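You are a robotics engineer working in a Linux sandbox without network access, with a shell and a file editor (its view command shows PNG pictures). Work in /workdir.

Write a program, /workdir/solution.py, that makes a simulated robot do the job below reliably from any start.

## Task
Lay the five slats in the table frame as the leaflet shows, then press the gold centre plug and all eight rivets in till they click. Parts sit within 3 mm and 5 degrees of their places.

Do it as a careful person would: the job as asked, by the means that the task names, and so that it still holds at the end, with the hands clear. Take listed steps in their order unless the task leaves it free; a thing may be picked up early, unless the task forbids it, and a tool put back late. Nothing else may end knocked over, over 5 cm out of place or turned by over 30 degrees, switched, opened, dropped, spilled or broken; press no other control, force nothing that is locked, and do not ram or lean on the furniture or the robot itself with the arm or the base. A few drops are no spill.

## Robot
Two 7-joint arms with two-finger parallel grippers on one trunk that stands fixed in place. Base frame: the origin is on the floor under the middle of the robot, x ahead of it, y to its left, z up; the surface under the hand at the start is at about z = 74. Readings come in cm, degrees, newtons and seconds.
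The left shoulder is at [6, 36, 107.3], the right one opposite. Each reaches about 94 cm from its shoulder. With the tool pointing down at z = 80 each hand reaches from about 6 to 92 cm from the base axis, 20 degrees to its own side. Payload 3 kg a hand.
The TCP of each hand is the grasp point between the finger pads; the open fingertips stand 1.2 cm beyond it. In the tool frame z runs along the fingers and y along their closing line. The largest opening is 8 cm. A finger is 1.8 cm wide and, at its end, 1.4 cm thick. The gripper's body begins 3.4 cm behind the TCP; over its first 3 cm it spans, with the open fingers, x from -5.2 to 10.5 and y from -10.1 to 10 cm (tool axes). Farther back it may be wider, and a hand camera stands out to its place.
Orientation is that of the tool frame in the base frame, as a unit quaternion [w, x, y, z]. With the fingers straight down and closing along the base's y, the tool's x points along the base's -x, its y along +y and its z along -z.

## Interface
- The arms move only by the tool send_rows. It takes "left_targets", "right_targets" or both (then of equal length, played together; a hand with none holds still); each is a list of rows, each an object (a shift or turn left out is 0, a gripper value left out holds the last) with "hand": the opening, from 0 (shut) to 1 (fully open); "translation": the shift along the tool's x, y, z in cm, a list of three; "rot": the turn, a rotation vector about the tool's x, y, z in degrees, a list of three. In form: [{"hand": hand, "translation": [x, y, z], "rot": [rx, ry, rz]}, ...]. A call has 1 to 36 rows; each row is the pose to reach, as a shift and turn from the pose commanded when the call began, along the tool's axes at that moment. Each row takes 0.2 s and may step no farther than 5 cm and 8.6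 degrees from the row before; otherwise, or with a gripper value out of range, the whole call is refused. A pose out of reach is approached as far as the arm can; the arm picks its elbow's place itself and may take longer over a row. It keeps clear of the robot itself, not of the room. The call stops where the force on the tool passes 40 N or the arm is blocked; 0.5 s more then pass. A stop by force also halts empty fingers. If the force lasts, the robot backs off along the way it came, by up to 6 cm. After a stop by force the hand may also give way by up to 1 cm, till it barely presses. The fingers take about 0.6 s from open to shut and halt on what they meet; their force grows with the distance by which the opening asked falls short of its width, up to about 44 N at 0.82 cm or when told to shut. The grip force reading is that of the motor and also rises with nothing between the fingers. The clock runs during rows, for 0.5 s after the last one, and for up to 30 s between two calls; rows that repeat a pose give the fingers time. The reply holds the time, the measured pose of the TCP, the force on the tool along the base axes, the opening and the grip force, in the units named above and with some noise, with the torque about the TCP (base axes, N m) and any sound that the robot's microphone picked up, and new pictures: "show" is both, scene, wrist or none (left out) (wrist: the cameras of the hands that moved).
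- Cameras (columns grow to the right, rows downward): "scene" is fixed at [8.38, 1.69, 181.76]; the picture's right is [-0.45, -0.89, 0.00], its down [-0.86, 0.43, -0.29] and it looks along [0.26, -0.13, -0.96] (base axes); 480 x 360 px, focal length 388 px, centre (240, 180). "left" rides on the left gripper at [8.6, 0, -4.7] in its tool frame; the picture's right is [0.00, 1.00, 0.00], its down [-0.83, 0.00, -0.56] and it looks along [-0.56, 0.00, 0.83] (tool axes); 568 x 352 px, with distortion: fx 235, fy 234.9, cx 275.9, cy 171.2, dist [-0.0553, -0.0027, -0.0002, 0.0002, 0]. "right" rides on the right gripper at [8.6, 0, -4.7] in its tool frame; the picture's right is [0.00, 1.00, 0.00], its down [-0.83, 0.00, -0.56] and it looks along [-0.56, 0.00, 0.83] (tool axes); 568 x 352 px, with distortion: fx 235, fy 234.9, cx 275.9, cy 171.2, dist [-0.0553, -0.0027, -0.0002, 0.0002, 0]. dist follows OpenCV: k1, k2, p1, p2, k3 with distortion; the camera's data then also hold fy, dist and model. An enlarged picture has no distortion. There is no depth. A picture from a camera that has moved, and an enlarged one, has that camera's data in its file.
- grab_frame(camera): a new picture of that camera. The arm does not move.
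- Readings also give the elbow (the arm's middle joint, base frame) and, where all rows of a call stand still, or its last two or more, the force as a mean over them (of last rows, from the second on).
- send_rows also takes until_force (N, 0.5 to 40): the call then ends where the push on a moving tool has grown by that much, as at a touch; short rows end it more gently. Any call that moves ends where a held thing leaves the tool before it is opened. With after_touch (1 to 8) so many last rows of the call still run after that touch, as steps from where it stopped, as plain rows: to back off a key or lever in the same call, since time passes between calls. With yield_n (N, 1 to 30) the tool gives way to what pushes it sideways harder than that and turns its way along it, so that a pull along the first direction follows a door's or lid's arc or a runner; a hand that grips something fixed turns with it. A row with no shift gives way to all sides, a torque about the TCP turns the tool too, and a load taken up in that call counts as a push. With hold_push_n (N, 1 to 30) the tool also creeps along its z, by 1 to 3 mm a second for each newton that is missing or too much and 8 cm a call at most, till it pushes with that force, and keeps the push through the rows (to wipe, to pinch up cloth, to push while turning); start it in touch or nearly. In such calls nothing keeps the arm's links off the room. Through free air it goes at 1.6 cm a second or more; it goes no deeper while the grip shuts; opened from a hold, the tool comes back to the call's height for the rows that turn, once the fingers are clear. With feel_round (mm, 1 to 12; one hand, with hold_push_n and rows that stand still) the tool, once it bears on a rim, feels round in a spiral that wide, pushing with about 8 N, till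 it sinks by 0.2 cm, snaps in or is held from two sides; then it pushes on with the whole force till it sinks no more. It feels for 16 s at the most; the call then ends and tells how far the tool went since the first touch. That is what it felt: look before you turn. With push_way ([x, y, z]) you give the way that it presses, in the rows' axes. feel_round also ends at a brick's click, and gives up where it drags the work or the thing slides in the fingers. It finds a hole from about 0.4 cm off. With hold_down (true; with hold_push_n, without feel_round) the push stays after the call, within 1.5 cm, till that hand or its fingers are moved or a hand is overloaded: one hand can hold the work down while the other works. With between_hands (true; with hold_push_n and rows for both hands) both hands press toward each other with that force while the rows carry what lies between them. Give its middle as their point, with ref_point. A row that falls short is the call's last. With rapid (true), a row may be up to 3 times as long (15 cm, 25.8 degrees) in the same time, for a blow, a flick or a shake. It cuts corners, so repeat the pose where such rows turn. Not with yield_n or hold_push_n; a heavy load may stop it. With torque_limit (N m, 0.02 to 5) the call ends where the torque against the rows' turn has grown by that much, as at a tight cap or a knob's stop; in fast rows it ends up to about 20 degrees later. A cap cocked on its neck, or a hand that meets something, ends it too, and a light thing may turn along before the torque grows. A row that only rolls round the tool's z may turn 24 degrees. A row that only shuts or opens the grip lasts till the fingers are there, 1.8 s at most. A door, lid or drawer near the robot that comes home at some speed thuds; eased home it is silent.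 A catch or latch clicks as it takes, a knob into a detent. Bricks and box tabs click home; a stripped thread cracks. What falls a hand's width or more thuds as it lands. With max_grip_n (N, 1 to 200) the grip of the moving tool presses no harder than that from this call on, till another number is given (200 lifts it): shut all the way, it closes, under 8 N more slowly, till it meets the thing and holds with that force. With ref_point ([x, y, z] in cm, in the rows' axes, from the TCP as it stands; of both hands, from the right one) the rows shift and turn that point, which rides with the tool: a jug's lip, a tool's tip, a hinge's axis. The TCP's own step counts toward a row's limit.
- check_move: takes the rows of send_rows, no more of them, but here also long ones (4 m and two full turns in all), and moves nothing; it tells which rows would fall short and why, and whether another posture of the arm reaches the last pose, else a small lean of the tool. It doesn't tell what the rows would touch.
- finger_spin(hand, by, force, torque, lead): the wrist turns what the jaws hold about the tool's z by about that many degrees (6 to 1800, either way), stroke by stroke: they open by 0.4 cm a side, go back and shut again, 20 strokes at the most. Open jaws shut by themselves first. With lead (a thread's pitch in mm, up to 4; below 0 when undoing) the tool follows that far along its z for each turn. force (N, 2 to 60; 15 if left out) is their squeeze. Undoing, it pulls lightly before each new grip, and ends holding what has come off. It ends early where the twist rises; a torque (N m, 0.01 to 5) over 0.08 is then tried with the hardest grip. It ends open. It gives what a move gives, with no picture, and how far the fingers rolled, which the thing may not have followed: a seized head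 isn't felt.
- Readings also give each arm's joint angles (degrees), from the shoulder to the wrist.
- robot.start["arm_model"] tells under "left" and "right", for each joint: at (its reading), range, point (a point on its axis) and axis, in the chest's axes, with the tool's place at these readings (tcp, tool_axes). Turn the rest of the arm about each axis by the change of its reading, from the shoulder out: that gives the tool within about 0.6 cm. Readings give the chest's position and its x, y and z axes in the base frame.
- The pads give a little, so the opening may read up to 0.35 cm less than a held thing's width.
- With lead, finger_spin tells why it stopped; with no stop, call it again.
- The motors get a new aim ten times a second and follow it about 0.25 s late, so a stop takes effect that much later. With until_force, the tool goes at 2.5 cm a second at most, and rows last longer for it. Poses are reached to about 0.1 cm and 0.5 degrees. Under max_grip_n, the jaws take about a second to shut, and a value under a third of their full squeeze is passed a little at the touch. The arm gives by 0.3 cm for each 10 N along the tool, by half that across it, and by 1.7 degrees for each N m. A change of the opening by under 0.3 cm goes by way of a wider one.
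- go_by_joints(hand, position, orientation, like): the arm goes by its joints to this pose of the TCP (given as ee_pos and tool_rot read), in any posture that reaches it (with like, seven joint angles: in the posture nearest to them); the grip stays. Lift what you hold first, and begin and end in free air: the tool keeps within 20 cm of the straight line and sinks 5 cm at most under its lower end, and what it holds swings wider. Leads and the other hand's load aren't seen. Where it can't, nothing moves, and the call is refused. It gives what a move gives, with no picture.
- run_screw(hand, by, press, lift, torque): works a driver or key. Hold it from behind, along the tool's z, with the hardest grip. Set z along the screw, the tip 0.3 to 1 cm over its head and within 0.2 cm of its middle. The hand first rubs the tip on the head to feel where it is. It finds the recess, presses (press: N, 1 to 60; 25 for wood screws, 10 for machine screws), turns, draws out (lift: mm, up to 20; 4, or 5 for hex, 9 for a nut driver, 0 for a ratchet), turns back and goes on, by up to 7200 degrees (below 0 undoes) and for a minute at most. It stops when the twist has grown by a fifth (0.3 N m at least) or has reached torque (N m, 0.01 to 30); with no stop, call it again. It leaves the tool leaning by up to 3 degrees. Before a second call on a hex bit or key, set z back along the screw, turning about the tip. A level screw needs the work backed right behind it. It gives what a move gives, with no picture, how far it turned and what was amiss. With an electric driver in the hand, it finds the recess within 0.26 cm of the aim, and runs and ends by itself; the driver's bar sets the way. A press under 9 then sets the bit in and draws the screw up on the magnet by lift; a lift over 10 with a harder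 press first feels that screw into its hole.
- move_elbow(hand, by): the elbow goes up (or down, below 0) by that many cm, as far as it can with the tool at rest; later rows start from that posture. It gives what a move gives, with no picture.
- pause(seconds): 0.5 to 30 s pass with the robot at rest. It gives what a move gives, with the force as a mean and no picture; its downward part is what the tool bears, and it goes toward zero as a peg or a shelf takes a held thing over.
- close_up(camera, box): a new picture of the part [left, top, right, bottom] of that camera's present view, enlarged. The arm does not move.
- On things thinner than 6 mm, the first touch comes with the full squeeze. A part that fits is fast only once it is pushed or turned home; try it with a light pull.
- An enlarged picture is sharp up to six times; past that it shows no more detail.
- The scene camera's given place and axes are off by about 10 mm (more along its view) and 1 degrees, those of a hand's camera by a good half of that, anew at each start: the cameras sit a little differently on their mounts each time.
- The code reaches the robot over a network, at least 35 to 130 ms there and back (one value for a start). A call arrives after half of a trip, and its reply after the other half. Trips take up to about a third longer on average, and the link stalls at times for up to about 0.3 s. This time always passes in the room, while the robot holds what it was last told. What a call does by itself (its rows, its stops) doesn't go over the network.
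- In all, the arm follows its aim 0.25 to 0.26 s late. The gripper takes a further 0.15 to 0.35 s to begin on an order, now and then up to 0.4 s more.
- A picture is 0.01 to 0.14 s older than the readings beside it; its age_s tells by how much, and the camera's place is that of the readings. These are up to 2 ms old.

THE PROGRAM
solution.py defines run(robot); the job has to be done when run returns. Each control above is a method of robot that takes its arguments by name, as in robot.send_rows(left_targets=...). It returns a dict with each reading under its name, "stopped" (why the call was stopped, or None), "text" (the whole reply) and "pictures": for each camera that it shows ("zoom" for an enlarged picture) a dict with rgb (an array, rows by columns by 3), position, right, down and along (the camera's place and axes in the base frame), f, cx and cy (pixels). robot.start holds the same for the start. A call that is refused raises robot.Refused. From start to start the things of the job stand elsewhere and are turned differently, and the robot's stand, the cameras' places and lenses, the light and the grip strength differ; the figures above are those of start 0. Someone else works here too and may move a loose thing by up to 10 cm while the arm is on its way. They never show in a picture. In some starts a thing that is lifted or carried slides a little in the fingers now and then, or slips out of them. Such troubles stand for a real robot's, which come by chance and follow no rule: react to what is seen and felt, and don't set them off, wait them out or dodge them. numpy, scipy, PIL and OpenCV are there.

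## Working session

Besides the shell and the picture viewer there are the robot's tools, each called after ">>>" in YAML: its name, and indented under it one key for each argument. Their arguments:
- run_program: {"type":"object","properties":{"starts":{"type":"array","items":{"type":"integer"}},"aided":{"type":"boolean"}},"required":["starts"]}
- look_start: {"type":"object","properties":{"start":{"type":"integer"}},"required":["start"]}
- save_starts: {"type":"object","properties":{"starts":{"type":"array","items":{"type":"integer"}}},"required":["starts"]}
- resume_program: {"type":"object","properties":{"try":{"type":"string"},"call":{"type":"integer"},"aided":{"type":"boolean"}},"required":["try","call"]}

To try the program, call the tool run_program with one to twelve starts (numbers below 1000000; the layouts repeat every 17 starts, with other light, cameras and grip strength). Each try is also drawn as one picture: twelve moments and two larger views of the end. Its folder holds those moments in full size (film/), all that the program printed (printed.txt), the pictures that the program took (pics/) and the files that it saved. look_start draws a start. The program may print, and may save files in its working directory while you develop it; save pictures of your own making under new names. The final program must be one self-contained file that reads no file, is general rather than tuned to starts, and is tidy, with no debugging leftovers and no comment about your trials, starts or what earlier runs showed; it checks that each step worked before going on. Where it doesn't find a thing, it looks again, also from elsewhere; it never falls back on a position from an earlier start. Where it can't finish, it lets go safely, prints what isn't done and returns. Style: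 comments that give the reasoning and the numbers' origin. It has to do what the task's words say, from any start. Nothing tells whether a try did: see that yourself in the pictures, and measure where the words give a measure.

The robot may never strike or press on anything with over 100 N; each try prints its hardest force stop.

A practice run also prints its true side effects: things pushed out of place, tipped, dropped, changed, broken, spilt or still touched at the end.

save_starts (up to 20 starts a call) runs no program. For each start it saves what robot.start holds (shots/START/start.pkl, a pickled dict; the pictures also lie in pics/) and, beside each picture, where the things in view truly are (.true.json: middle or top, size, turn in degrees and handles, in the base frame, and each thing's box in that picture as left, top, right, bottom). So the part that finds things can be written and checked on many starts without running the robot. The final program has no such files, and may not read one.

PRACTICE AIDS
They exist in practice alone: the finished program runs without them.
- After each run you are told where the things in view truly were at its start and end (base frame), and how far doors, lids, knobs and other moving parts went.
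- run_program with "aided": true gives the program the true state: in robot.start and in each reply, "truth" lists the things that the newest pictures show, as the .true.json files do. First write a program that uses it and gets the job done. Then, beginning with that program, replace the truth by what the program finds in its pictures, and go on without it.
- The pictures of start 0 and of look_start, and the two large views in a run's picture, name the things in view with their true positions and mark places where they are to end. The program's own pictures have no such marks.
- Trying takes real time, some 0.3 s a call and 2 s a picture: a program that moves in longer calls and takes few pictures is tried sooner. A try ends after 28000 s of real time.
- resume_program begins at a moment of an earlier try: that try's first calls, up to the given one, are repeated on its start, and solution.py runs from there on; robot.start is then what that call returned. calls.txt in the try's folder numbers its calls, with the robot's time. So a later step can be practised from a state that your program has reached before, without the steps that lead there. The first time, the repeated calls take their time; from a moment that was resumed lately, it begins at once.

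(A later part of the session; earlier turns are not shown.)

```bash
cd /workdir && cat src/f_scout.py
```

```text
# ---------------------------------------------------------------- getting about

CARRY_Z = 8.0  # over the rails; a held pin's tip then clears the set pins by 2 cm


def no_lower_than(pose, z):
    return pose.raised(max(0.0, z - pose.p[2]))


def sight(direction, slope):
    """A line of sight toward a direction, so many degrees off straight down."""
    return turn(direction * UP) @ turn(-slope * EY) @ -UP


class Pilot:
    """Moves one arm at a time round the things on the bench; the other stays parked."""

    def __init__(self, controls):
        self.robot = Robot(controls)
        self.bench = None
        self.active = None

    def swept(self, arm, opening):
        """The points of the hand and of what it holds, in the tool frame."""
        points = hand_points(0, math.ceil(max(arm.gap - 0.1, opening or 0)))
        return np.r_[points, arm.held.pose.to_base(arm.held.kind.skin)] if arm.held else points

    def route(self, arm, goal, opening):
        """Up, across and down; across by way of the frame's side where that is roomier."""
        hub = self.bench.board.to_base([0, 12 * arm.sign, 0])
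        routes = []
        for height in (CARRY_Z, 14, 24):
            z = self.bench.board.p[2] + height
            first, last = no_lower_than(arm.aim, z), no_lower_than(goal, z)
            routes.append((height / 8, [first, last]))
            way = arm.line(first, last)
            middle = way[(len(way) - 1) // 2]
            for pull in (0.3, 0.6, 1.0):
                via = middle.shifted(pull * (hub - middle.p) * [1, 1, 0])
                routes.append((height / 8 + pull, [first, via, last]))
                routes.append((height / 8 + pull + 0.5,
                               [first, Pose(via.p, first.R), Pose(via.p, last.R), last]))
        points, solids = self.swept(arm, opening), self.bench.solids()

        def hazard(route):
            poses = [pose for leg in zip(route[1], route[1][1:]) for pose in arm.line(*leg)]
            room = min(clearance(pose.to_base(points), solids) for pose in poses)
            return 5 * crowding(room) + 2 * sum(not arm.reaches(pose) for pose in poses)

        best, _ = cheapest(routes, lambda route: route[0], hazard)
        if best is None:
            raise Trouble("no free way for the hand")
        return best[1] + [goal]

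    def travel(self, arm, goal, opening=None):
        if self.active not in (None, arm):
            self.park()
        self.active = arm
        stations = self.route(arm, goal, opening)
        if opening is not None and stations[0].p[2] > arm.aim.p[2] + 0.1:
            must(arm.move(stations.pop(0), rest=0))  # the fingers move only once they are clear
        arm.raise_elbow()
        must(arm.move(*stations, rest=2, opening=opening))

    def park(self):
        """Takes the active arm aside, over the end of the board."""
        if self.active:
            y = self.bench.board.p[1] + 44 * self.active.sign
            self.travel(self.active, Pose([52, y, self.bench.board.p[2] + 27], DOWN))
            self.active = None

    def arms_for(self, point):
        """The arm on a point's side, and the other too if it can pass the parked one."""
        y = point[1] - self.bench.board.p[1]
        return sorted((arm for arm in self.robot.arms if y * arm.sign > -18),
                      key=lambda arm: np.linalg.norm(point - arm.shoulder))

    def viewpoint(self, arm, target, wish, distance, earlier):
        """The pose that sees a target most nearly along a wished line, but not along earlier ones."""
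        across = turn(heading(target - arm.shoulder) * UP) @ EY
        options = [(arm.aimed_at(target, turn(lean * across) @ tool_axes(yaw, tilt), distance * far), far)
                   for yaw, tilt, lean, far in itertools.product(
                       range(-105, 106, 15), (0, 10, -10, 20, -20), (0, 15, -15), (1, 1.3))]
        points, solids = self.swept(arm, FULL_OPENING), self.bench.solids()

        def mismatch(option):
            line = option[0].R @ arm.mount.R[:, 2]
            return (angle_between(line, wish) / 10 + awkwardness(arm, option[0]) + 5 * (option[1] - 1)
                    + sum(max(0, 28 - angle_between(line, other)) / 3 for other in earlier))

        def hindrance(option):
            if approach_room(arm, option[0], points, solids) < 1:
                return math.inf
            ray = target - np.arange(2.5, distance, 0.5)[:, None] * (option[0].R @ arm.mount.R[:, 2])
            return 3 * (clearance(ray, solids) < 0.4)

        best, _ = cheapest(options, mismatch, hindrance)
        if best is None:
            raise Trouble("no place to look from")
        return best[0]

    def look(self, arm, area, shots):
        """Pictures of an area; each shot is a target, a line of sight and a distance."""
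        views = []
        for target, wish, distance in shots:
            earlier = [unit(target - view.camera.p) for view in views]
            pose = self.viewpoint(arm, target, wish, distance, earlier)
            self.travel(arm, pose, None if arm.held else FULL_OPENING)
            views.append(arm.picture(area))
        return views


# ---------------------------------------------------------------- keeping track of things

class Scout(Pilot):
    """Finds the things of the job and keeps the bench's record true."""
    troubles = 0  # since the last part was fitted
    frame_lost = False

    def find_bench(self):
        """Finds the frame from high above, calibrates both cameras and lists the parts."""
        left, right = self.robot.arms
        must(right.move(Pose([52, -42, 108], DOWN)))
        floor = ground_grid((25, -35), (90, 35), 78.5, 0.4)  # the bench, at the rails' height
        for x, y, tilt in ((50, 12, 15), (56, 0, 10), (46, 0, 25), (56, 22, 0)):
            must(left.move(Pose([x, y, 112], tool_axes(0, tilt)), rest=2))
            frame = find_frame(left.picture(floor.reshape(-1, 3)), floor, 0.4, range(-90, 90, 3))
            if frame:
                break
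        else:
            raise Trouble("the table frame is nowhere to be seen")
        self.bench, self.active = Bench(frame), left
        for arm in self.robot.arms:
            self.calibrate_camera(arm)
            self.scan_side(arm)

    def calibrate_camera(self, arm):
        bench = self.bench
        for twist in (0, 15, -15):
            middle = bench.frame.p
            views = self.look(arm, bench.frame.to_base(box([-6.5, -12.5, 0], [6.5, 12.5, 0])), [
                (middle, sight(direction + twist, slope), distance) for direction, slope, distance
                in ((55, 29, 22), (0, 54, 21), (-55, 29, 22), (0, 14, 24))])
            balance_white(arm, views[-1], bench.frame)
            views += self.look(arm, bench.frame.to_base(FRAME_BULK), [
                (middle, sight(-30 * arm.sign, 20), 38)])
            frame = calibrate(arm, views, bench.frame)
            if Fit(views, frame, RAIL_HOLES, np.zeros(6), 0.15).share() > 0.6:
                bench.frame = frame
                if not bench.loose:
                    bench.board = frame
                return
            self.find_frame_again(arm)
        raise Trouble(f"the {arm.side} camera could not be calibrated on the frame")

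    def scan_side(self, arm, twist=0):
        self.scan(arm, self.bench.board.to_base([4, 32 * arm.sign, BOARD_Z]), [26, 30], twist)

    def scan(self, arm, middle, half, twist=0):
        """Looks over an area from five places and lists its loose parts afresh."""
        bench, size = self.bench, half[0]
        views = self.look(arm, around(middle, [*half, 3]), [
            (middle + size * np.array([x, y, 0]), sight(direction + twist, slope), 1.45 * size)
            for x, y, direction, slope in ((-0.3, -0.25, 0, 14), (0, 0, -40, 32), (0.3, 0.1, 0, 20),
                                           (0, 0, 40, 32), (-0.3, 0.4, 0, 14))])
        if arm.sign > 0 and size > 20:
            bench.leaflet = find_leaflet(views, bench.board) or bench.leaflet
        if bench.leaflet:
            views = [view.without([bench.leaflet.to_base(LEAFLET)]) for view in views]
        low, high, rails = middle[:2] - half, middle[:2] + half, bench.frame.p[2]
        before = [part for part in bench.loose if (np.abs(part.pose.p - middle)[:2] < half).all()]
        bench.loose = [part for part in bench.loose if part not in before]
        if any(bench.unaccounted(kind) for kind in SLATS):
            wooden = [bench.board.to_base(holder) for holder in HOLDERS] + pieces_of(bench.fitted_parts())
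            for z in (BOARD_Z + 1.1, 2.0):  # lying on the bench, or on top of the frame
                self.add(find_slats([view.without(wooden) for view in views],
                                    ground_grid(low - 12, high + 12, rails + z, 0.4), 0.4), before)
                wooden += pieces_of(part for part in bench.loose if part.kind in SLATS)
                if not bench.fitted:
                    break
        heights = np.arange(0.7, 9.0 if bench.fitted else 4.3, 0.5)
        for kind in PINS:
            self.add(find_pins(views, kind, ground_grid(low, high, rails + TABLE_Z, 0.2), 0.2, heights), before)

    def add(self, parts, before):
        """Lists found parts, but none inside another thing: a dark hole can pass for a rivet."""
        for part in sorted(parts, key=lambda part: -part.quality):
            core = part.pose.to_base([[0, 0, -0.5 if part.kind in SLATS else 0]])
            if self.bench.free_places(part.kind) and clearance(core, self.bench.things()) > 0.15:
                part.failures = max([old.failures for old in before
                                     if np.linalg.norm(old.pose.p - part.pose.p) < 1], default=0)
                self.bench.loose.append(part)

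    def scan_round(self, point):
        """For a part that was moved or has slipped: it is within 10 cm or so."""
        middle = np.r_[point[:2], self.bench.board.p[2] + BOARD_Z]
        self.scan(self.arms_for(middle)[0], middle, [17, 17], 15 * (self.troubles % 3 - 1))

    def search(self, kind):
        """Scans the whole bench from new places till a part of this kind turns up."""
        twist = 20 * (-1) ** self.troubles
        for area in (*self.robot.arms, None):
            if area:
                self.scan_side(area, twist)
            else:
                self.scan(self.active, self.bench.board.to_base([0, 0, BOARD_Z]), [22, 22], twist)
            if any(part.kind is kind for part in self.bench.loose):
                return
        raise Trouble(f"no {kind.name} is to be found")

    def look_closely(self, arm, kind, pose):
        """Two close pictures of a part; after a trouble, from the other side."""
        slat, side = kind in SLATS, arm.sign * (-1) ** self.troubles
        area = pose.to_base(box([-15, -4, -2], [15, 4, 1])) if slat else around(pose.p, [4, 4, 2])
        return self.look(arm, area, [(pose.p, sight(direction, 30), 26 if slat else 17)
                                     for direction in (50 * side, 0)])

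    def measure(self, views, kind, pose):
        """The part near a pose; None if it isn't there."""
        if kind in SLATS:
            pose, quality = fit_slat(views, kind, pose, 1.0)
            return Part(kind, pose, quality) if quality > 0.6 else None
        grid = ground_grid(pose.p - 2.5, pose.p + 2.5, pose.p[2], 0.15)
        found = find_pins(views, kind, grid, 0.15, np.arange(-1.2, 1.3, 0.3), most=3)
        found = [pin for pin in found if np.linalg.norm(pin.pose.p - pose.p) < 1.2]
        return max(found, key=lambda pin: pin.quality, default=None)

    def track_frame(self, views, hidden=(), reach=0.5):
        """Follows the frame, which lies loose, and notes whether it has got out of reach."""
        bench, frame, leeway = self.bench, self.bench.frame, np.array([1, 1, 0, 0, 0, 3]) * reach
        views = [view.without(list(hidden) + pieces_of(bench.loose + bench.fitted_parts(PINS)))
                 for view in views]
        laid, fits = [part for part in bench.fitted.values() if part.kind in SLATS], []
        if laid:  # they hide the rails, but show the frame's yaw just as well
            faces = [Shape(WOOD, slat.pose.to_base(slat.kind.top), spacing=0.5) for slat in laid]
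            fits.append(Fit(views, frame, faces, leeway, reach))
            frame, leeway, reach = fits[0].pose, [0.3, 0.1, 0, 0, 0, 0.1], 0.4
        cover = [frame.to_base(corners) for corners in SPACERS + pieces_of(laid)]
        fits.append(Fit([view.without(cover) for view in views], frame,
                        RAILS + [RING] + RAIL_HOLES, leeway, reach))
        self.frame_lost = min(fit.share() for fit in fits if len(fit.hits) >= 10 or fit is fits[-1]) < 0.45
        if not self.frame_lost:
            bench.frame = fits[-1].pose

    def find_frame_again(self, arm):
        bench, last = self.bench, self.bench.frame
        for direction in (0, 40, -40):
            yaw = round(heading(last.R[:, 0]))
            views = self.look(arm, around(last.p, [26, 26, 0]), [
                (last.p, sight(direction + turned, slope), 38) for turned, slope in ((0, 10), (40, 30))])
            laid = pieces_of(part for part in bench.fitted.values() if part.kind in SLATS)
            grid = ground_grid(last.p - 30, last.p + 30, last.p[2], 0.4)
            bench.frame = find_frame(views[0], grid, 0.4, range(yaw - 60, yaw + 61, 3), laid) or last
            self.track_frame(views, reach=1.5)
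            if not self.frame_lost:
                return
            bench.frame = last
        raise Trouble("the table frame is not to be found")
```

```bash
cd /workdir && cat src/g_job.py src/z_dev.py; cat mk.sh lg.sh vw.py ed.py off.py
```

```text
# ---------------------------------------------------------------- the job

STEM = PinKind.underside - PinKind.tip  # a pin this far over its place has its tip on the slat
MOST_TROUBLES = 8  # for one part


class Builder(Scout):
    """Takes the parts one by one and fits them."""

    # ---- choosing

    def best_release(self, arm, held, solids, goals):
        """Of the goals (cost, pose, ...), the best that the hand has room for, and its cost."""
        back = held.pose.inverse()
        points = hand_points(held.kind.width, held.kind.width + 0.8)
        return cheapest(
            goals, lambda goal: goal[0] + awkwardness(arm, goal[1] * back),
            lambda goal: 0 if approach_room(arm, goal[1] * back, points, solids) > 0.12 else math.inf)

    def delivery(self, arm, held, solids):
        """Where to fit a held part: (cost, its pose when let go, the place), and the whole cost."""
        kind, places = held.kind, self.bench.free_places(held.kind)
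        poses = [self.bench.frame * place.pose for place in places]
        if kind in SLATS:
            far = [np.linalg.norm(pose.p - arm.shoulder) / 5 for pose in poses]
            spins, heights = (0, 180) if kind is LONG else (0,), (2.0,)
        else:  # the holes that the other arm would find hardest come first
            other = self.robot.arms[arm is self.robot.left]
            far = [-np.linalg.norm(pose.p - other.shoulder) / 5 for pose in poses]
            spins, heights = range(0, 360, 15), (0.25, 0.45, 0.65, 0.85, 1.1)
        return self.best_release(arm, held, solids, [
            (cost - min(far) + 2 * height, pose.nudged([0, 0, height, 0, 0, spin]), place)
            for place, pose, cost in zip(places, poses, far) for spin in spins for height in heights])

    def resting_place(self, arm, held, solids):
        """Where to lay a part down so that it can be taken up better: (cost, pose), and the cost."""
        kind, board, goals = held.kind, self.bench.board, []
        for x, y in itertools.product((0, 8, -8), (24, 28, 21, 31)):
            spot = board.to_base([x, y * arm.sign, BOARD_Z])
            if kind in SLATS:
                poses = [Pose(spot + kind.thickness * UP, turn(yaw * UP)) for yaw in (0, 180)]
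            else:  # head toward the robot, so that the hand can lean that way to take it
                poses = [Pose(spot + (kind.width / 2 + 0.1) * UP, turn(yaw * UP) @ turn(-tilt * EY) @ turn(spin * UP))
                         for yaw in range(-90, 91, 30) if arm.reaches(Pose(spot, tool_axes(yaw, -48)))
                         for tilt in (80, 95) for spin in range(0, 360, 6)]
                poses = [pose for pose in poses if abs((pose.R @ held.pose.R.T)[2, 1]) < 0.06]
            goals += [(abs(x) / 8 + abs(y - 24) / 4, pose) for pose in poses
                      if clearance(pose.to_base(kind.skin), self.bench.things(), 2.5) > 2]
        return self.best_release(arm, held, solids, goals)

    def choose_grip(self, part, onward):
        """The best arm and grip for a part; onward gives the cost of what follows, in that grip."""
        solids = self.bench.solids(without=part)
        grips = list(slat_grips(part.kind) if part.kind in SLATS else pin_grips(part))
        known = {}

        def further_cost(option):
            arm, grip = option
            points = hand_points(part.kind.width - 0.2, grip.opening)
            cost = crowding(approach_room(arm, grip.tool(part.pose), points, solids))
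            # A pin is round, so its spin in the fingers makes no difference later on.
            key = (arm, *grip.held.p, *grip.held.R[:, 2 if part.kind in PINS else 0].round(2))
            if cost < math.inf and key not in known:
                known[key] = onward(arm, Part(part.kind, grip.held), solids)[1]
            return cost + known.get(key, 0)

        arms = self.arms_for(part.pose.p)
        return cheapest(itertools.product(arms, grips),
                        lambda o: o[1].cost + awkwardness(o[0], o[1].tool(part.pose)) + 3 * arms.index(o[0]),
                        further_cost)[0]

    # ---- taking and leaving

    def fetch(self, kind):
        """Takes up a part of this kind in a grip that it can be fitted in; returns the arm."""
        bench = self.bench
        if not any(part.kind is kind for part in bench.loose):
            self.search(kind)
        part = min((part for part in bench.loose if part.kind is kind),
                   key=lambda part: (part.failures, self.arms_for(part.pose.p)[0] is not self.active))
        part.failures += 1
        views = self.look_closely(self.arms_for(part.pose.p)[0], kind, part.pose)
        found = self.measure(views, kind, part.pose)
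        if found is None:
            self.unsure_at = part.pose.p
            raise Trouble(f"the {kind.name} is not where it was")
        part.pose = found.pose
        choice = self.choose_grip(part, self.delivery)
        if choice:
            self.pick(part, *choice)
            return choice[0]
        choice = self.choose_grip(part, self.resting_place)
        if choice is None:
            raise Trouble(f"there is no room to grip the {kind.name}")
        arm = choice[0]
        self.pick(part, *choice)
        goal, _ = self.resting_place(arm, arm.held, bench.solids())
        self.set_down(arm, goal[1] if goal else part.pose)
        raise Trouble(f"the {kind.name} had to be laid down for a better grip")

    def pick(self, part, arm, grip):
        kind, tool = part.kind, grip.tool(part.pose)
        self.travel(arm, tool.raised(4), grip.opening)
        # Someone may have moved the part meanwhile, so a last look comes first.
        view = arm.picture(np.concatenate([around(c, 1.0) for c in part.pose.to_base(kind.skin)]))
        pose, quality = (fit_slat if kind in SLATS else fit_pin)([view], kind, part.pose, 0.5, [0.3, 0.3, 0, 0, 0, 1])
        if quality < 0.55 or np.linalg.norm(pose.p - part.pose.p) > 0.25:
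            raise Trouble(f"the {kind.name} is not where it was")
        arm.settle_at(tool.raised(1.6))
        must(arm.move(tool, step=0.2, until_force=4))
        arm.fingers(0, rows=5)
        if not arm.holds(kind):
            arm.fingers(grip.opening)
            raise Trouble(f"the fingers did not close on the {kind.name}")
        self.bench.loose.remove(part)
        arm.held, self.taken = Part(kind, arm.pose.inverse() * part.pose), part
        # Slowly at first, and along an upright pin's axis, since it may stand in a hole.
        way = part.pose.R[:, 2] if kind in PINS and part.pose.R[2, 2] > 0.95 else UP
        must(arm.move(arm.aim.shifted(2.6 * way), step=0.65, rest=0))

    def let_go(self, arm, room):
        """Opens the fingers by so much and lifts them clear."""
        arm.fingers(arm.held.kind.width + room, rows=4)
        arm.held = None
        arm.move(arm.aim.raised(2.5), step=0.6, rest=0)

    def set_down(self, arm, pose):
        """Puts the held part down on the bench."""
        tool, part = pose * arm.held.pose.inverse(), self.taken
        self.travel(arm, tool.raised(2))
        arm.move(tool, step=0.15, until_force=3)
        part.pose = arm.pose * arm.held.pose
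        self.let_go(arm, 0.8)
        self.bench.loose.append(part)

    def measure_held(self, arm, view):
        """The part may have slid or swung in the fingers; only the pads' faces fix it."""
        held, kind = arm.held, arm.held.kind
        if not arm.holds(kind):
            raise Trouble(f"the {kind.name} has left the fingers")
        # A stand-in with the tool's axes lets the leeway be given along those.
        local = Pose(R=held.pose.R)
        shapes = [Shape(s.mix, local.to_base(s.corners), s.solid, s.spacing) for s in kind.shapes]
        leeway, swung = ([0.2, 0.1, 0.4, 1, 6, 0], 12) if kind in PINS else ([0.7, 0.1, 0.3, 1, 3, 1], 3)
        # Short searches from many starts: a long one could catch an edge behind the part.
        steps = sorted(itertools.product((0, 1, -1, 2, -2), (0, 1, 2), (0, 1, -1, 2, -2)), key=np.linalg.norm)
        best, most = None, -math.inf
        for x, z, pitch in steps:
            doubt = 0.02 * np.linalg.norm([x, z, pitch])
            if most > 0.93 - doubt:
                break
            start = (view.tool * Pose(held.pose.p)).nudged([0.35 * x, 0, 0.3 * z, 0, swung * pitch, 0])
            fit = Fit([view], start, shapes, leeway, 0.2)
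            if fit.evenness() - doubt > most:
                best, most = fit, fit.evenness() - doubt
        if best.evenness() < 0.5:
            raise Trouble(f"the {kind.name} can't be made out in the fingers")
        held.pose = view.tool.inverse() * best.pose * local

    def hover(self, arm, height, area):
        """Brings the held part to this height over a free place and pictures both.

        Returns the place, the part's pose when let go, in the frame's axes, and
        the view with the held part hidden.
        """
        for _ in range(3):
            goal, _ = self.delivery(arm, arm.held, self.bench.solids())
            if goal is None:
                raise Trouble(f"the {arm.held.kind.name} can't be fitted in this grip")
            _, release, place = goal
            above = Pose(self.bench.frame.to_base(place.pose.p + height * UP), release.R)
            self.travel(arm, above * arm.held.pose.inverse())
            view = arm.picture(np.r_[around(above.p, area), around(above.p - height * UP, area)])
            before = arm.held.pose
            self.measure_held(arm, view)
            if np.linalg.norm(turn_vector(before.R.T @ arm.held.pose.R)) < 5:
                return (place, self.bench.frame.inverse() * release,
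                        view.without(map(view.tool.to_base, arm.held.pieces)))
        raise Trouble(f"the {arm.held.kind.name} keeps swinging in the fingers")

    # ---- slats

    def lay_slat(self, arm):
        bench, kind = self.bench, arm.held.kind
        place, release, view = self.hover(arm, 2.6, [15, 20, 4])
        self.track_frame([view])
        if self.frame_lost:
            raise Trouble("the table frame is not where it was")
        seat = Pose(place.pose.p, release.R)
        tool = bench.frame * seat * arm.held.pose.inverse()
        # A finger is all but as thick as the gap between two slats, so its tip stays
        # above the neighbour, and the slat settles between the spacers when let go.
        tips = tool.to_base(box([-0.9, -3.4, FINGER_TIP], [0.9, 3.4, FINGER_TIP]))[:, 2].min()
        floor = bench.frame.p[2] + (kind.thickness if bench.fitted else 0.6)
        tool = tool.raised(max(0.0, floor + 0.1 - tips))
        arm.settle_at(tool.raised(0.8))
        arm.move(tool, step=0.15, until_force=4)
        if not arm.holds(kind):
            raise Trouble(f"the {kind.name} has left the fingers")
        self.let_go(arm, 0.5)
        # It counts as loose till it is seen to lie in its seat.
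        slat = self.taken
        slat.pose = bench.frame * seat
        bench.loose.append(slat)
        views = self.look_closely(arm, kind, slat.pose)
        found = self.measure(views, kind, slat.pose)
        if found is None:
            raise Trouble(f"the {kind.name} is not where it was laid")
        slat.pose = found.pose
        self.track_frame(views)
        lies = bench.frame.inverse() * slat.pose
        off = (lies.to_base(kind.top) - seat.to_base(kind.top))[[4, 13]]  # the middles of both ends
        if (np.abs(off) > [0.35, 0.25, 0.3]).any():
            raise Trouble(f"the {kind.name} does not lie in its seat")
        bench.loose.remove(slat)
        bench.fitted[place] = Part(kind, Pose(np.r_[lies.p[:2], seat.p[2]], turn(heading(lies.R[:, 0]) * UP)))

    # ---- pins

    def find_hole(self, view, place):
        """The middle of the slat's hole over a pin's place, in the frame's axes.

        Pressing shifts the loose frame a little; the hole shows by how much.
        """
        bench, slat = self.bench, self.bench.fitted[place.slat]
        holes = slat.pose.to_base([[x, 0, 0] for x, _ in slat.kind.holes])
        number = np.linalg.norm(holes - place.pose.p, axis=1).argmin()
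        pose = bench.frame * slat.pose
        fit = Fit([view.without(pieces_of(bench.fitted_parts(PINS)))], pose,
                  [slat.kind.shapes[0], slat.kind.shapes[1 + number]], [0.4, 0.3, 0, 0, 0, 0], 0.4)
        self.frame_lost = fit.share(fit.shape == 1) < 0.5
        if self.frame_lost:
            raise Trouble(f"the hole in the {slat.kind.name} is not where it was")
        bench.frame = bench.frame.shifted(fit.pose.p - pose.p)
        return holes[number]

    def set_pin(self, arm):
        bench, kind = self.bench, arm.held.kind
        place, release, view = self.hover(arm, STEM + 2.6, [1.5, 2.5, 1])
        hole, rail_hole, seated = self.find_hole(view, place), place.pose.p, place.pose.p[2]

        def tool_at(point, height):
            return bench.frame * Pose([*point[:2], seated + height], release.R) * arm.held.pose.inverse()

        # One picture tells least along the line of sight, so a miss is sought that way.
        toward_camera = bench.frame.R.T @ arm.pose.R[:, 0]
        for offset in (0, 0.17, -0.17):
            point = hole + offset * toward_camera
            arm.settle_at(tool_at(point, STEM + 0.4), within=0.08)
            arm.move(tool_at(point, STEM - 0.9), step=0.12, until_force=4)
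            if not arm.holds(kind):
                raise Trouble(f"the {kind.name} has left the fingers")
            if arm.pose.p[2] < tool_at(point, STEM - 0.5).p[2]:
                break
        else:
            raise Trouble(f"the {kind.name} does not go into the slat")
        # If the two holes differ, the stem now draws the slat's over the rail's.
        lowest = release.p[2] - seated
        for offset in (0, 0.2, -0.2, 0.35, -0.35):
            point = rail_hole + offset * EX
            arm.move(tool_at(point, 1.1), step=0.15, rest=0)
            if not arm.move(tool_at(point, lowest), step=0.1, until_force=4):
                break
            if arm.pose.p[2] < tool_at(point, 0.58).p[2]:  # 0.7 would be on top of the rail
                break
        else:
            raise Trouble(f"the {kind.name} does not go into the rail")
        if not arm.holds(kind):
            raise Trouble(f"the {kind.name} has left the fingers")
        self.let_go(arm, 0.8)
        slat = bench.fitted[place.slat]
        slat.pose.p[0] = np.clip(slat.pose.p[0], -0.1, 0.1)  # the stem's play in the holes
        bench.fitted[place] = Part(kind, place.pose)
        self.press(place)

    def press(self, place):
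        """Presses a pin's head with the shut fingertips till it clicks."""
        top = self.bench.frame.to_base(place.pose.p + (PinKind.top + FINGER_TIP) * UP)
        options = [(arm, Pose(top, tool_axes(yaw))) for arm in self.robot.arms for yaw in range(-180, 180, 15)]
        solids = self.bench.solids()
        best, _ = cheapest(
            options, lambda o: awkwardness(*o) + 5 * (o[0] is not self.active),
            lambda o: crowding(approach_room(o[0], o[1].raised(1.5), hand_points(0, 0), solids)))
        if best is None:
            raise Trouble(f"the {place.kind.name} is out of reach")
        arm, tool = best
        self.travel(arm, tool.raised(2.5), 0)
        arm.settle_at(tool.raised(1.0))
        heard = len(self.robot.sounds)
        for force in (6, 10, 16, 25):
            arm.move(tool.raised(-0.2 - force / 25), step=0.08, until_force=force)
            arm.move(tool.raised(0.6), step=0.3, rest=0)
            if "snap" in self.robot.sounds[heard:]:
                break

    # ---- the whole

    def recover(self):
        """After a trouble: lifts the hand clear and makes sure of what is in doubt."""
        arm = self.active
        arm.move(no_lower_than(arm.aim, self.bench.board.p[2] + CARRY_Z), step=0.8)
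        if arm.held and not arm.holds(arm.held.kind):
            arm.held, self.unsure_at = None, arm.pose.p
        elif arm.held:
            arm.held.failures += 1
            if arm.held.kind in SLATS or arm.held.failures > 2:
                self.set_down(arm, self.taken.pose)
        if self.frame_lost:
            self.find_frame_again(arm)
        if self.unsure_at is not None:
            self.scan_round(self.unsure_at)
            self.unsure_at = None

    def fit_next(self, kind):
        for self.troubles in range(MOST_TROUBLES):
            try:
                if self.troubles:
                    self.recover()
                arm = self.active if self.active.held else self.fetch(kind)
                (self.lay_slat if kind in SLATS else self.set_pin)(arm)
                return
            except Trouble as trouble:
                print("trying again:", trouble)
        raise Trouble(f"a {kind.name} could not be fitted")

    def build(self):
        self.unsure_at = self.taken = None
        self.find_bench()
        for kind in KINDS:
            while self.bench.free_places(kind):
                self.fit_next(kind)


def run(robot):
    builder = Builder(robot)
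    try:
        builder.build()
        builder.park()
    except Trouble as trouble:
        print("gave up:", trouble)


# ======== development logging (not part of the solution)
import sys, pickle, time, traceback
_out = sys.stdout
sys.stdout = open('log.txt', 'w', buffering=1)
np.set_printoptions(precision=2, suppress=True, linewidth=220)
_views, _depth, _state = [], [0], {}
def _fmt(x):
    if isinstance(x, Pose): return 'P%s y%.1f l%.1f' % (x.p, heading(x.R[:, 0]), min(angle_between(x.R[:, 2], UP), angle_between(x.R[:, 2], -UP)))
    if isinstance(x, Part): return '<%s %s q%.2f f%d>' % (x.kind.name, _fmt(x.pose), x.quality, x.failures)
    if isinstance(x, Place): return 'Place%s' % x.pose.p
    if isinstance(x, Arm): return x.side
    if isinstance(x, View): return 'v%d' % x.number
    if isinstance(x, Grip): return 'Grip(%s open %.1f c%.1f)' % (_fmt(x.held), x.opening, x.cost)
    if isinstance(x, (SlatKind, PinKind)): return x.name
    if isinstance(x, np.ndarray): return str(x) if x.size < 7 else 'arr'
    if isinstance(x, (list, tuple)): return '[' + ', '.join(map(_fmt, x)) + ']' if len(x) < 16 else '[..]'
    if isinstance(x, float): return '%.2f' % x
    if callable(x) or isinstance(x, Solid): return '.'
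    return str(x)[:60]
def _log(*a): print(' ' * _depth[0] + ' '.join(map(str, a)))
def _trace(cls, name, after=None):
    f = getattr(cls, name)
    def g(self, *a, **k):
        _log('>', name, *map(_fmt, a)); _depth[0] += 1; t = time.process_time()
        try: r = f(self, *a, **k)
        except Trouble as e: _log('!!', name, e); raise
        finally: _depth[0] -= 1
        if r is not None or after: _log('<', name, _fmt(r), after(self, *a) if after else '', 'cpu %.1f' % (time.process_time() - t))
        return r
    setattr(cls, name, g)
for _n in 'find_bench search fetch measure find_frame_again choose_grip pick hover lay_slat set_pin find_hole press fit_next set_down recover inspect'.split():
    if hasattr(Builder, _n): _trace(Builder, _n)
_trace(Builder, 'scan', lambda s, *a: _fmt(s.bench.leaflet) + ''.join('\n      ' + _fmt(p) for p in s.bench.loose))
_trace(Builder, 'calibrate_camera', lambda s, arm: _fmt(s.bench.frame) + ' wb %s' % arm.white_balance)
_trace(Builder, 'track_frame', lambda s, *a: _fmt(s.bench.frame))
_trace(Builder, 'measure_held', lambda s, arm, *a: _fmt(arm.held.pose) + ' axis %s' % (57.3 * arm.held.pose.R[:2, 2]))
_call = Robot.call
def _logged_call(self, name, **k):
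    n = len(self.sounds); r = _call(self, name, **k)
    side = k.get('hand') or ('left' if 'left_targets' in k else 'right'); arm = getattr(self, side)
    _state['calls'] = _state.get('calls', 0) + 1
    _log('. t%.0f' % self.readings['t'], '' if name == 'send_rows' else name, 'HEARD %s' % self.sounds[n:] if self.sounds[n:] else '', side[0], len(k.get(side + '_targets', [])), arm.pose.p, 'y%.0f l%.0f' % (arm.yaw_and_lean(arm.pose)[0], lean_of(arm.pose)),
         'F', arm.reading('wrist_force').round(1), 'gap %.2f' % arm.gap, 'el', arm.reading('elbow').round(), 'q', arm.reading('joint angles').round().astype(int), 'uf%s' % k['until_force'] if 'until_force' in k else '', 'STOP ' + r if r else '')
    return r
Robot.call = _logged_call
_view_init = View.__init__
def _logged_view(self, arm, picture):
    _view_init(self, arm, picture); self.number = len(_views)
    ok, png = cv2.imencode('.png', picture['rgb'])
    _views.append(dict(side=arm.side, p=arm.pose.p, R=arm.pose.R, gm=(arm.given_mount.p, arm.given_mount.R), m=(arm.mount.p, arm.mount.R), wb=arm.white_balance, gap=arm.gap,
                       pic={k: v for k, v in picture.items() if k != 'rgb'}))
    _log('# picture', self.number, 'f%.0f' % self.f)
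View.__init__ = _logged_view
_fits = []
_fit_init = Fit.__init__
def _logged_fit(self, views, pose, shapes, leeway, reach):
    _fit_init(self, views, pose, shapes, leeway, reach)
    who = sys._getframe(1).f_code.co_name
    if who == 'measure_held': _state['n'] = _state.get('n', 0) + 1
    if who not in ('fit_pin', 'fit_slat') or sys._getframe(2).f_code.co_name in ('pick', 'measure', 'inspect'):
        d = pose.inverse() * self.pose
        _log('~ fit', len(_fits), who, _fmt(views), 'n', len(self.points), 'share %.2f %.2f' % (self.share(), self.evenness()), 'd', d.p, turn_vector(d.R))
        _fits.append(dict(views=[v.number for v in views], pose=(self.pose.p, self.pose.R), points=self.points.astype(np.float32), hits=self.hits, counts=[len(e.points) for e in self.edges]))
Fit.__init__ = _logged_fit
_run = run
def run(robot):
    try: _run(robot)
    except Exception: traceback.print_exc(file=sys.stdout); traceback.print_exc(file=_out)
    pickle.dump(dict(views=_views, fits=_fits), open('data.pkl', 'wb'))
    lines = open('log.txt').read().splitlines()
    for l in lines:
        if l.startswith(('trying', 'gave', 'not done', 'done')): print(l.replace('; the commanded pose is now the measured one', '')[:120], file=_out)
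    print('pictures', len(_views), 'calls', _state.get('calls'), 'snaps', sum("'snap'" in l for l in lines), 'other sounds', [l.split('HEARD')[1].split(']')[0] for l in lines if 'HEARD' in l and "['snap']" not in l], file=_out)
#!/bin/bash
cd /workdir; cat src/[a-g]_*.py > solution.py; [ "$1" = final ] || cat src/z_dev.py $@ >> solution.py; python3 -m py_compile solution.py
#!/bin/bash
# lg.sh RUN : short log; lg.sh RUN a b : full lines a..b
f=/workdir/runs/$1/log.txt
if [ -z "$2" ]; then grep -n 'trying\|gave\|not done\|STOP.*\(left the\|blocked\)\|Error\|> fit_next' $f | cut -c1-120 | sed 's/ F \[.*STOP/ STOP/'
else sed -n "$2,$3p" $f | sed -e 's/ el \[.*q \[[^]]*\]//' -e 's/; the commanded.*//' -e 's/stopped in row \([0-9]*\) ([a-z]* hand)/r\1/' -e 's/  */ /g' | grep -v '^ *# pic\|> track_frame\|> measure_held\|> choose_grip\|^ <[a-z ]* P\[' | cut -c1-${W:-150}; fi
"""vw.py RUN out cols items...   item: v12 (view) or f7 (fit overlay)"""
import sys,pickle,glob
from off import *
from PIL import Image
def load_run(run):
    d=pickle.load(open(f'runs/{run}/data.pkl','rb')); files=sorted(glob.glob(f'runs/{run}/pics/*_zoom.png'),key=lambda f:int(f.split('/')[-1].split('_')[0]))
    def view(n):
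        v=d['views'][n]; a=FakeArm(v['side'],Pose(*v['m'])); a.given_mount=Pose(*v['gm']); a.white_balance=v['wb']; a.pose=Pose(v['p'],v['R']); a.gap=v['gap']
        w=View(a,dict(v['pic'],rgb=np.array(Image.open(files[n]).convert('RGB')))); w.number=n; return w
    return d,view
if __name__=='__main__':
    d,view=load_run(sys.argv[1]); ims=[]
    for it in sys.argv[4:]:
        n=int(it[1:])
        if it[0]=='v': ims.append(np.clip(view(n).rgb,0,255).astype(np.uint8))
        else:
            f=d['fits'][n]; at=0
            for k,c in zip(f['views'],f['counts']):
                v=view(k); im=np.clip(v.rgb,0,255).astype(np.uint8).copy()
                for u,h in zip(v.project(Pose(*f['pose']).to_base(f['points'][at:at+c])),f['hits'][at:at+c]): cv2.circle(im,(int(round(u[0])),int(round(u[1]))),1,(0,255,255) if h else (255,0,0),-1)
                at+=c; ims.append(im)
    sheet(ims,int(sys.argv[3]),sys.argv[2])
def sub(f,a,b):
    f='/workdir/src/'+f; s=open(f).read(); assert s.count(a)==1,(f,a,s.count(a)); open(f,'w').write(s.replace(a,b))
def between(f,a,b,new):
    f='/workdir/src/'+f; s=open(f).read(); i=s.index(a); j=s.index(b,i) if b else len(s); open(f,'w').write(s[:i]+new+s[j:])
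"""offline harness: fake arms on saved views"""
from dv import *
import glob as _g
src=''.join(open(f).read() for f in sorted(_g.glob('src/[a-g]_*.py')))
exec(compile(src,'src','exec'),globals())
class FakeArm:
    def __init__(s,side,mount):
        s.side=side; s.mount=s.given_mount=mount; s.white_balance=np.ones(3,np.float32); s.sign=1 if side=='left' else -1
def views_of(d):
    arms={}; out=[]
    for v in d['views']:
        a=arms.setdefault(v['side'],FakeArm(v['side'],Pose(v['mp'],v['mR'])))
        a.pose=Pose(v['p'],v['R']); a.gap=v['gap']
        w=View(a,v['pic']); w.tag=v['tag']; w.truth=v['truth']; out.append(w)
    return arms,out
def truth(d,key): return [t for t in d['truth'] if key in t['name']]
def draw(view,items,k=1,edges=None,mask=False):
    im=np.clip(view.rgb,0,255).astype(np.uint8).copy()
    if mask: im[view.free==0]//=2
    im=cv2.resize(im,None,fx=k,fy=k,interpolation=cv2.INTER_CUBIC)
    for pose,shapes in items:
        P,N,S=outline(view,pose,shapes); u=(view.project(pose.to_base(P))+.5)*k-.5
        for a in u: cv2.circle(im,(int(round(a[0])),int(round(a[1]))),0,(0,255,255),-1)
    if edges is not None:
        for a in (edges.pixels[edges.found]+.5)*k-.5: cv2.circle(im,(int(round(a[0])),int(round(a[1]))),0,(255,0,0),-1)
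    return im
def calibrated(s):
    cal=pickle.load(open('my/cal.pkl','rb')); d=load(s); arms,V=views_of(d)
    for side,a in arms.items():
        c=cal[s,side]; a.mount=Pose(*c[:2]); a.F=Pose(*c[2:])
        v=[v for v in V if v.arm is a and v.tag=='cal'][0]
        G=a.F.to_base(ground_grid([-10,-10],[10,10],BOARD_Z,.5)); u=v.project(G); px=sample(v.rgb,u)[v.sees(u)]
        g=px[:,1]/(px[:,0]+1); m=np.median(px[g>np.percentile(g,70)],0); a.white_balance=(np.array([.86,1,.88])*m[1]/m).astype(np.float32)
    for v in V: v.rgb=v.rgb*v.arm.white_balance
    return d,arms,V
```

```bash
cd /workdir && for s in 0 1 6 4 15 2; do echo "== $s"; ./lg.sh 013_start$s; done
```

```text
== 0
84:> fit_next long slat
159:> fit_next middling slat
210:> fit_next middling slat
287:> fit_next short slat
419:> fit_next short slat
447:   . t330  HEARD ['thud'] l 25 [47.69 13.77 86.46] y-49 l0 F [-0.5 -1.2  1.1] gap 0.00 el [ 17.  29. 137.] q [ 38   
450:trying again: stopped in row 13 (left hand): the held thing left the tool; the commanded pose is now the measured on
535:> fit_next plug
538:  . t422   l 22 [ 49.59  25.15 103.88] y3 l0 F [-0.3 -0.2  0.2] gap 8.00 el [  8.  42. 139.] q [ 50 -18 -35 139 -12 
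540:trying again: stopped in row 17 (left hand): the arm was blocked (forearm on something outside); the commanded pose 
556:trying again: there is no room to grip the plug
631:trying again: the hole in the long slat is not where it was
660:trying again: the hole in the long slat is not where it was
685:trying again: the hole in the long slat is not where it was
711:trying again: the plug is not where it was
727:trying again: no place to look from
743:trying again: no place to look from
745:gave up: a plug could not be fitted
== 1
85:> fit_next long slat
157:> fit_next middling slat
207:> fit_next middling slat
263:> fit_next short slat
330:> fit_next short slat
350:trying again: the short slat is not where it was
363:trying again: the short slat is not where it was
438:> fit_next plug
513:trying again: no plug is to be found
610:> fit_next rivet
654:> fit_next rivet
702:> fit_next rivet
748:> fit_next rivet
796:> fit_next rivet
846:> fit_next rivet
876:   . t863   l 17 [55.88 18.04 85.96] y1 l0 F [-0.6 -0.9 -0.6] gap 0.01 el [ 22.  30. 135.] q [ 22  17  -2 132   1  3
879:trying again: stopped in row 17 (left hand): the held thing left the tool; the commanded pose is now the measured on
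944:> fit_next rivet
995:> fit_next rivet
1008:trying again: there is no room to grip the rivet
1022:trying again: there is no room to grip the rivet
1036:trying again: there is no room to grip the rivet
1050:trying again: there is no room to grip the rivet
1064:trying again: there is no room to grip the rivet
1078:trying again: there is no room to grip the rivet
1092:trying again: there is no room to grip the rivet
1106:trying again: there is no room to grip the rivet
1108:gave up: a rivet could not be fitted
== 6
84:> fit_next long slat
156:> fit_next middling slat
208:> fit_next middling slat
261:> fit_next short slat
311:> fit_next short slat
326:trying again: there is no room to grip the short slat
341:trying again: there is no room to grip the short slat
356:trying again: there is no room to grip the short slat
371:trying again: there is no room to grip the short slat
386:trying again: there is no room to grip the short slat
401:trying again: there is no room to grip the short slat
416:trying again: there is no room to grip the short slat
431:trying again: there is no room to grip the short slat
433:gave up: a short slat could not be fitted
== 4
86:> fit_next long slat
195:> fit_next middling slat
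245:> fit_next middling slat
372:> fit_next short slat
502:> fit_next short slat
555:> fit_next plug
557:  . t333   l 16 [ 51.17  33.58 104.84] y-1 l0 F [ 0.6 -0.3 -0.2] gap 7.99 el [  6.  40. 140.] q [ 30 -16 -25 138  -9
559:trying again: stopped in row 14 (left hand): the arm was blocked (forearm on something outside); the commanded pose 
612:> fit_next rivet
657:> fit_next rivet
702:> fit_next rivet
753:trying again: the rivet does not go into the slat
775:trying again: the rivet does not go into the slat
812:trying again: the rivet does not go into the slat
864:> fit_next rivet
915:> fit_next rivet
967:> fit_next rivet
1012:> fit_next rivet
1061:> fit_next rivet
1070:trying again: the rivet is not where it was
== 15
87:> fit_next long slat
212:> fit_next middling slat
316:> fit_next middling slat
369:> fit_next short slat
403:trying again: the table frame is not where it was
548:> fit_next short slat
596:trying again: the table frame is not where it was
663:> fit_next plug
709:> fit_next rivet
754:> fit_next rivet
799:> fit_next rivet
842:> fit_next rivet
889:> fit_next rivet
941:> fit_next rivet
989:> fit_next rivet
1035:> fit_next rivet
== 2
87:> fit_next long slat
213:> fit_next middling slat
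231:trying again: the middling slat is not where it was
286:> fit_next middling slat
298:trying again: the middling slat is not where it was
379:> fit_next short slat
434:> fit_next short slat
489:> fit_next plug
536:> fit_next rivet
587:> fit_next rivet
636:> fit_next rivet
685:> fit_next rivet
739:> fit_next rivet
795:> fit_next rivet
846:> fit_next rivet
900:> fit_next rivet
```

View /workdir/start0/pics/000_scene.png

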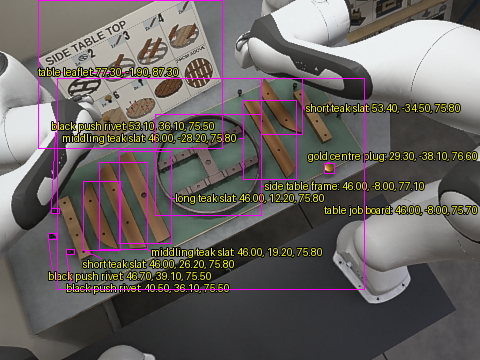

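```bash
cd /workdir && grep -n "move_elbow" runs/013_start0/log.txt | cut -c1-190 | head -20; echo; sed -n '520,560p' runs/013_start0/log.txt | cut -c1-200
```

```text
8:  . t9 move_elbow  l 0 [ 44.71 -12.66  91.61] y30 l15 F [-0.1  0.2  0.3] gap 8.02 el [ 23.  20. 130.] q [38 32 15 96 -7 69 86]  
13:  . t17 move_elbow  l 0 [43.97 -6.38 92.22] y-60 l6 F [-0.2  0.1 -0.2] gap 8.02 el [ 20.  25. 135.] q [ 26  18  24 118 -15  51   0]  
16:  . t22 move_elbow  l 0 [46.53 -8.13 94.39] y0 l20 F [-0.7 -0.2  0.1] gap 8.02 el [ 24.  24. 132.] q [ 27  26  19 102   6  68  42]  
42:  . t63 move_elbow  l 0 [ 41.64  35.91 104.32] y-15 l25 F [ 0.  -0.3  0.1] gap 8.02 el [  6.  39. 140.] q [ 20 -17 -17 138  -6  83  -9]  
50:  . t77 move_elbow  r 0 [45.46 -4.06 91.98] y-30 l15 F [0.4 0.2 1.1] gap 7.99 el [ 20. -29. 136.] q [ 17  14  22 123  -5  59  72]  
53:  . t82 move_elbow  r 0 [49.91 -5.35 93.71] y30 l35 F [-0.9  0.7  0. ] gap 7.99 el [ 26. -26. 131.] q [22 29 14 98 -4 89  9]  
86:  . t118 move_elbow  r 0 [ 42.22 -17.69 100.82] y-60 l15 F [0.1 0.2 0. ] gap 7.99 el [  6. -31. 140.] q [-14 -15  38 139  13  68  76]  
88:  . t123 move_elbow  l 0 [ 51.91  36.17 105.53] y0 l0 F [0.2 0.3 0.4] gap 8.02 el [  6.  39. 140.] q [ 20 -15 -19 136  -6  58   4]  
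215:  . t212 move_elbow  r 0 [ 42.28 -23.48  92.25] y-29 l10 F [-0.1 -0.5 -0.1] gap 7.99 el [  7. -31. 140.] q [-14 -11  35 152   2  45  49]  
225:   . t216 move_elbow  r 0 [ 43.09 -29.47  93.08] y15 l10 F [ 0.2  0.3 -0.1] gap 7.99 el [  8. -33. 140.] q [-11 -12  22 152   5  48  -8]  
236:   . t228 move_elbow  r 0 [ 49.93 -28.12  79.21] y-0 l1 F [ 0.2  0.5 -1.3] gap 3.95 el [ 24. -36. 134.] q [ -8  19  14 146 -21  17  26]  
274:  . t242 move_elbow  r 0 [ 49.97 -13.56  86.59] y-0 l0 F [-0.3 -0.4  0.6] gap 4.54 el [ 20. -32. 136.] q [ -3  13  28 138 -13  30  36]  
289:  . t249 move_elbow  r 0 [ 41.35 -14.29  96.04] y15 l6 F [ 0.7  0.  -0.7] gap 8.00 el [  6. -32. 140.] q [  5 -12  28 147   4  48  14]  
314:   . t274 move_elbow  r 0 [ 53.34 -34.39  79.16] y4 l1 F [-0.1 -0.5 -0.8] gap 3.92 el [ 25. -38. 134.] q [-12  21  12 141 -11  18   6]  
405:  . t292 move_elbow  r 0 [46.04  2.78 86.33] y-0 l0 F [-0.4 -0.2  0.6] gap 4.53 el [ 23. -27. 134.] q [ 18  22  25 126 -16  35  55]  
408:  . t296 move_elbow  r 0 [43.6   8.39 95.6 ] y-30 l15 F [ 0.3 -0.2  0. ] gap 8.01 el [ 21. -24. 133.] q [ 28  23  24 105  -8  69  85]  
421:  . t300 move_elbow  r 0 [40.74  2.88 95.76] y16 l8 F [ 0.1 -0.1  0.1] gap 8.01 el [ 15. -28. 138.] q [ 21   8  29 126 -10  54  40]  
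423:  . t306 move_elbow  l 0 [ 51.81  36.06 105.44] y0 l0 F [0.1 0.3 0.3] gap 7.97 el [  6.  40. 140.] q [ 28 -16 -27 137  -8  58   7]  
435:   . t316 move_elbow  l 0 [42.64 26.66 93.91] y-15 l10 F [0.6 0.4 0.6] gap 7.97 el [  8.  38. 140.] q [ 36 -12 -22 151  -6  50   4]  
446:   . t327 move_elbow  l 0 [49.93 26.32 79.27] y0 l0 F [-0.9 -0.4  0.1] gap 3.93 el [ 22.  29. 135.] q [ 30  19 -14 145  17  17   0]  

  . t408   l 1 [ 42.57 -19.09  86.28] y0 l2 F [-0.8  0.2  0.2] gap 4.51 el [ 13.  11. 127.] q [ 85  39 -31 102  24  45  42]  
  . t409 move_elbow  l 0 [ 42.57 -19.08  86.33] y0 l2 F [-0.6  0.2 -0.9] gap 4.51 el [ 14.  12. 128.] q [ 80  37 -26 102  19  44  45]  
  . t412   l 11 [ 43.05 -15.51  96.91] y-45 l6 F [-0.2  0.4  0. ] gap 8.00 el [ 15.  18. 133.] q [ 70  24 -19 101  12  62   1]  
  # picture 57 f335
  . t413 move_elbow  l 0 [ 43.05 -15.51  96.91] y-45 l6 F [-0.1 -0.3  0.2] gap 8.00 el [ 15.  18. 133.] q [ 70  24 -19 101  12  62   1]  
  . t416   l 14 [ 40.05 -21.24  96.42] y15 l0 F [-0.2 -0.6 -0.5] gap 8.00 el [ 12.  15. 131.] q [ 83  29 -27  98  15  57  65]  
  # picture 58 f282
  > measure [v57, v58] short slat P[ 46.06 -19.1   79.83] y-180.0 l0.0
   ~ fit 169 fit_slat [v57, v58] n 306 share 0.99 0.99 d [ 0.02 -0.07  0.02] [-0.45 -0.03  0.16]
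   ~ fit 170 fit_slat [v57, v58] n 402 share 1.00 1.00 d [ 0.01 -0.    0.  ] [ 0.09 -0.01 -0.01]
  < measure <short slat P[ 46.03 -19.03  79.85] y-179.8 l0.4 q0.99 f0>  cpu 0.2
  > track_frame [v57, v58]
   ~ fit 171 track_frame [v57, v58] n 673 share 0.87 0.87 d [0.07 0.03 0.  ] [0.   0.   0.05]
   ~ fit 172 track_frame [v57, v58] n 149 share 0.94 0.94 d [-0.07  0.02  0.  ] [0. 0. 0.]
  < track_frame None P[46.05 -8.05 78.43] y0.1 l0.0 cpu 0.2
> fit_next plug
 > fetch plug
  . t418 move_elbow  l 0 [ 40.07 -21.15  96.4 ] y15 l0 F [-0.8 -0.6 -0.4] gap 8.00 el [ 14.  16. 132.] q [ 73  27 -16  98   9  56  69]  
  . t422   l 22 [ 49.59  25.15 103.88] y3 l0 F [-0.3 -0.2  0.2] gap 8.00 el [  8.  42. 139.] q [ 50 -18 -35 139 -12  56  26]  STOP stopped in row 17 (left hand): the arm was blocked (forearm on someth
  !! fetch stopped in row 17 (left hand): the arm was blocked (forearm on something outside); the commanded pose is now the measured one
trying again: stopped in row 17 (left hand): the arm was blocked (forearm on something outside); the commanded pose is now the measured one
 > recover
  . t423   l 2 [ 49.58  25.07 103.9 ] y3 l0 F [-0.1 -0.3 -1. ] gap 8.00 el [  8.  42. 139.] q [ 50 -18 -35 139 -12  56  26]  
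 > fetch plug
  . t425 move_elbow  l 0 [ 49.57  25.08 103.92] y3 l0 F [-0.2  0.9  0.5] gap 8.00 el [  6.  36. 140.] q [ 16 -14  -2 140   0  55  17]  
  . t428   l 9 [ 52.    35.99 105.54] y-0 l0 F [-0.6  0.6  0.4] gap 8.00 el [  6.  37. 140.] q [ 10 -14 -10 136  -3  58   2]  
  . t431   r 14 [ 33.47 -37.65  84.97] y32 l33 F [-0.3 -0.3 -0.3] gap 8.01 el [ 14. -36. 139.] q [  1   0   0 157 -10  56 -23]  
  # picture 59 f473
  . t432   r 1 [ 33.51 -37.65  86.51] y32 l33 F [ 0.5 -0.2 -0.1] gap 8.01 el [ 13. -36. 139.] q [  1  -3   0 157 -10  59 -23]  
  . t437   r 18 [ 32.2  -40.37  85.37] y-62 l31 F [-0.7 -0.5  0.6] gap 8.01 el [ 12. -38. 139.] q [ -9  -4  -7 161  13  53  36]  
  # picture 60 f470
  > measure [v59, v60] plug P[ 29.36 -38.04  77.7 ] y0.0 l1.7
  < measure <plug P[ 29.31 -38.07  77.69] y0.4 l10.1 q0.64 f0>  cpu 0.2
  > choose_grip <plug P[ 29.31 -38.07  77.69] y0.4 l10.1 q0.82 f2> .
  > choose_grip <plug P[ 29.31 -38.07  77.69] y0.4 l10.1 q0.82 f2> .
  !! fetch there is no room to grip the plug
trying again: there is no room to grip the plug
 > recover
  . t446   r 3 [ 32.15 -40.35  86.44] y-62 l31 F [ 0.8 -0.1 -0.1] gap 8.01 el [ 10. -38. 140.] q [ -9  -7  -7 161  13  55  36]  
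 > fetch plug
  . t449   r 10 [ 33.03 -39.76  85.16] y-31 l34 F [-0.2  0.  -1. ] gap 8.01 el [ 14. -38. 139.] q [ -6   0  -5 156   6  58  15]  
```

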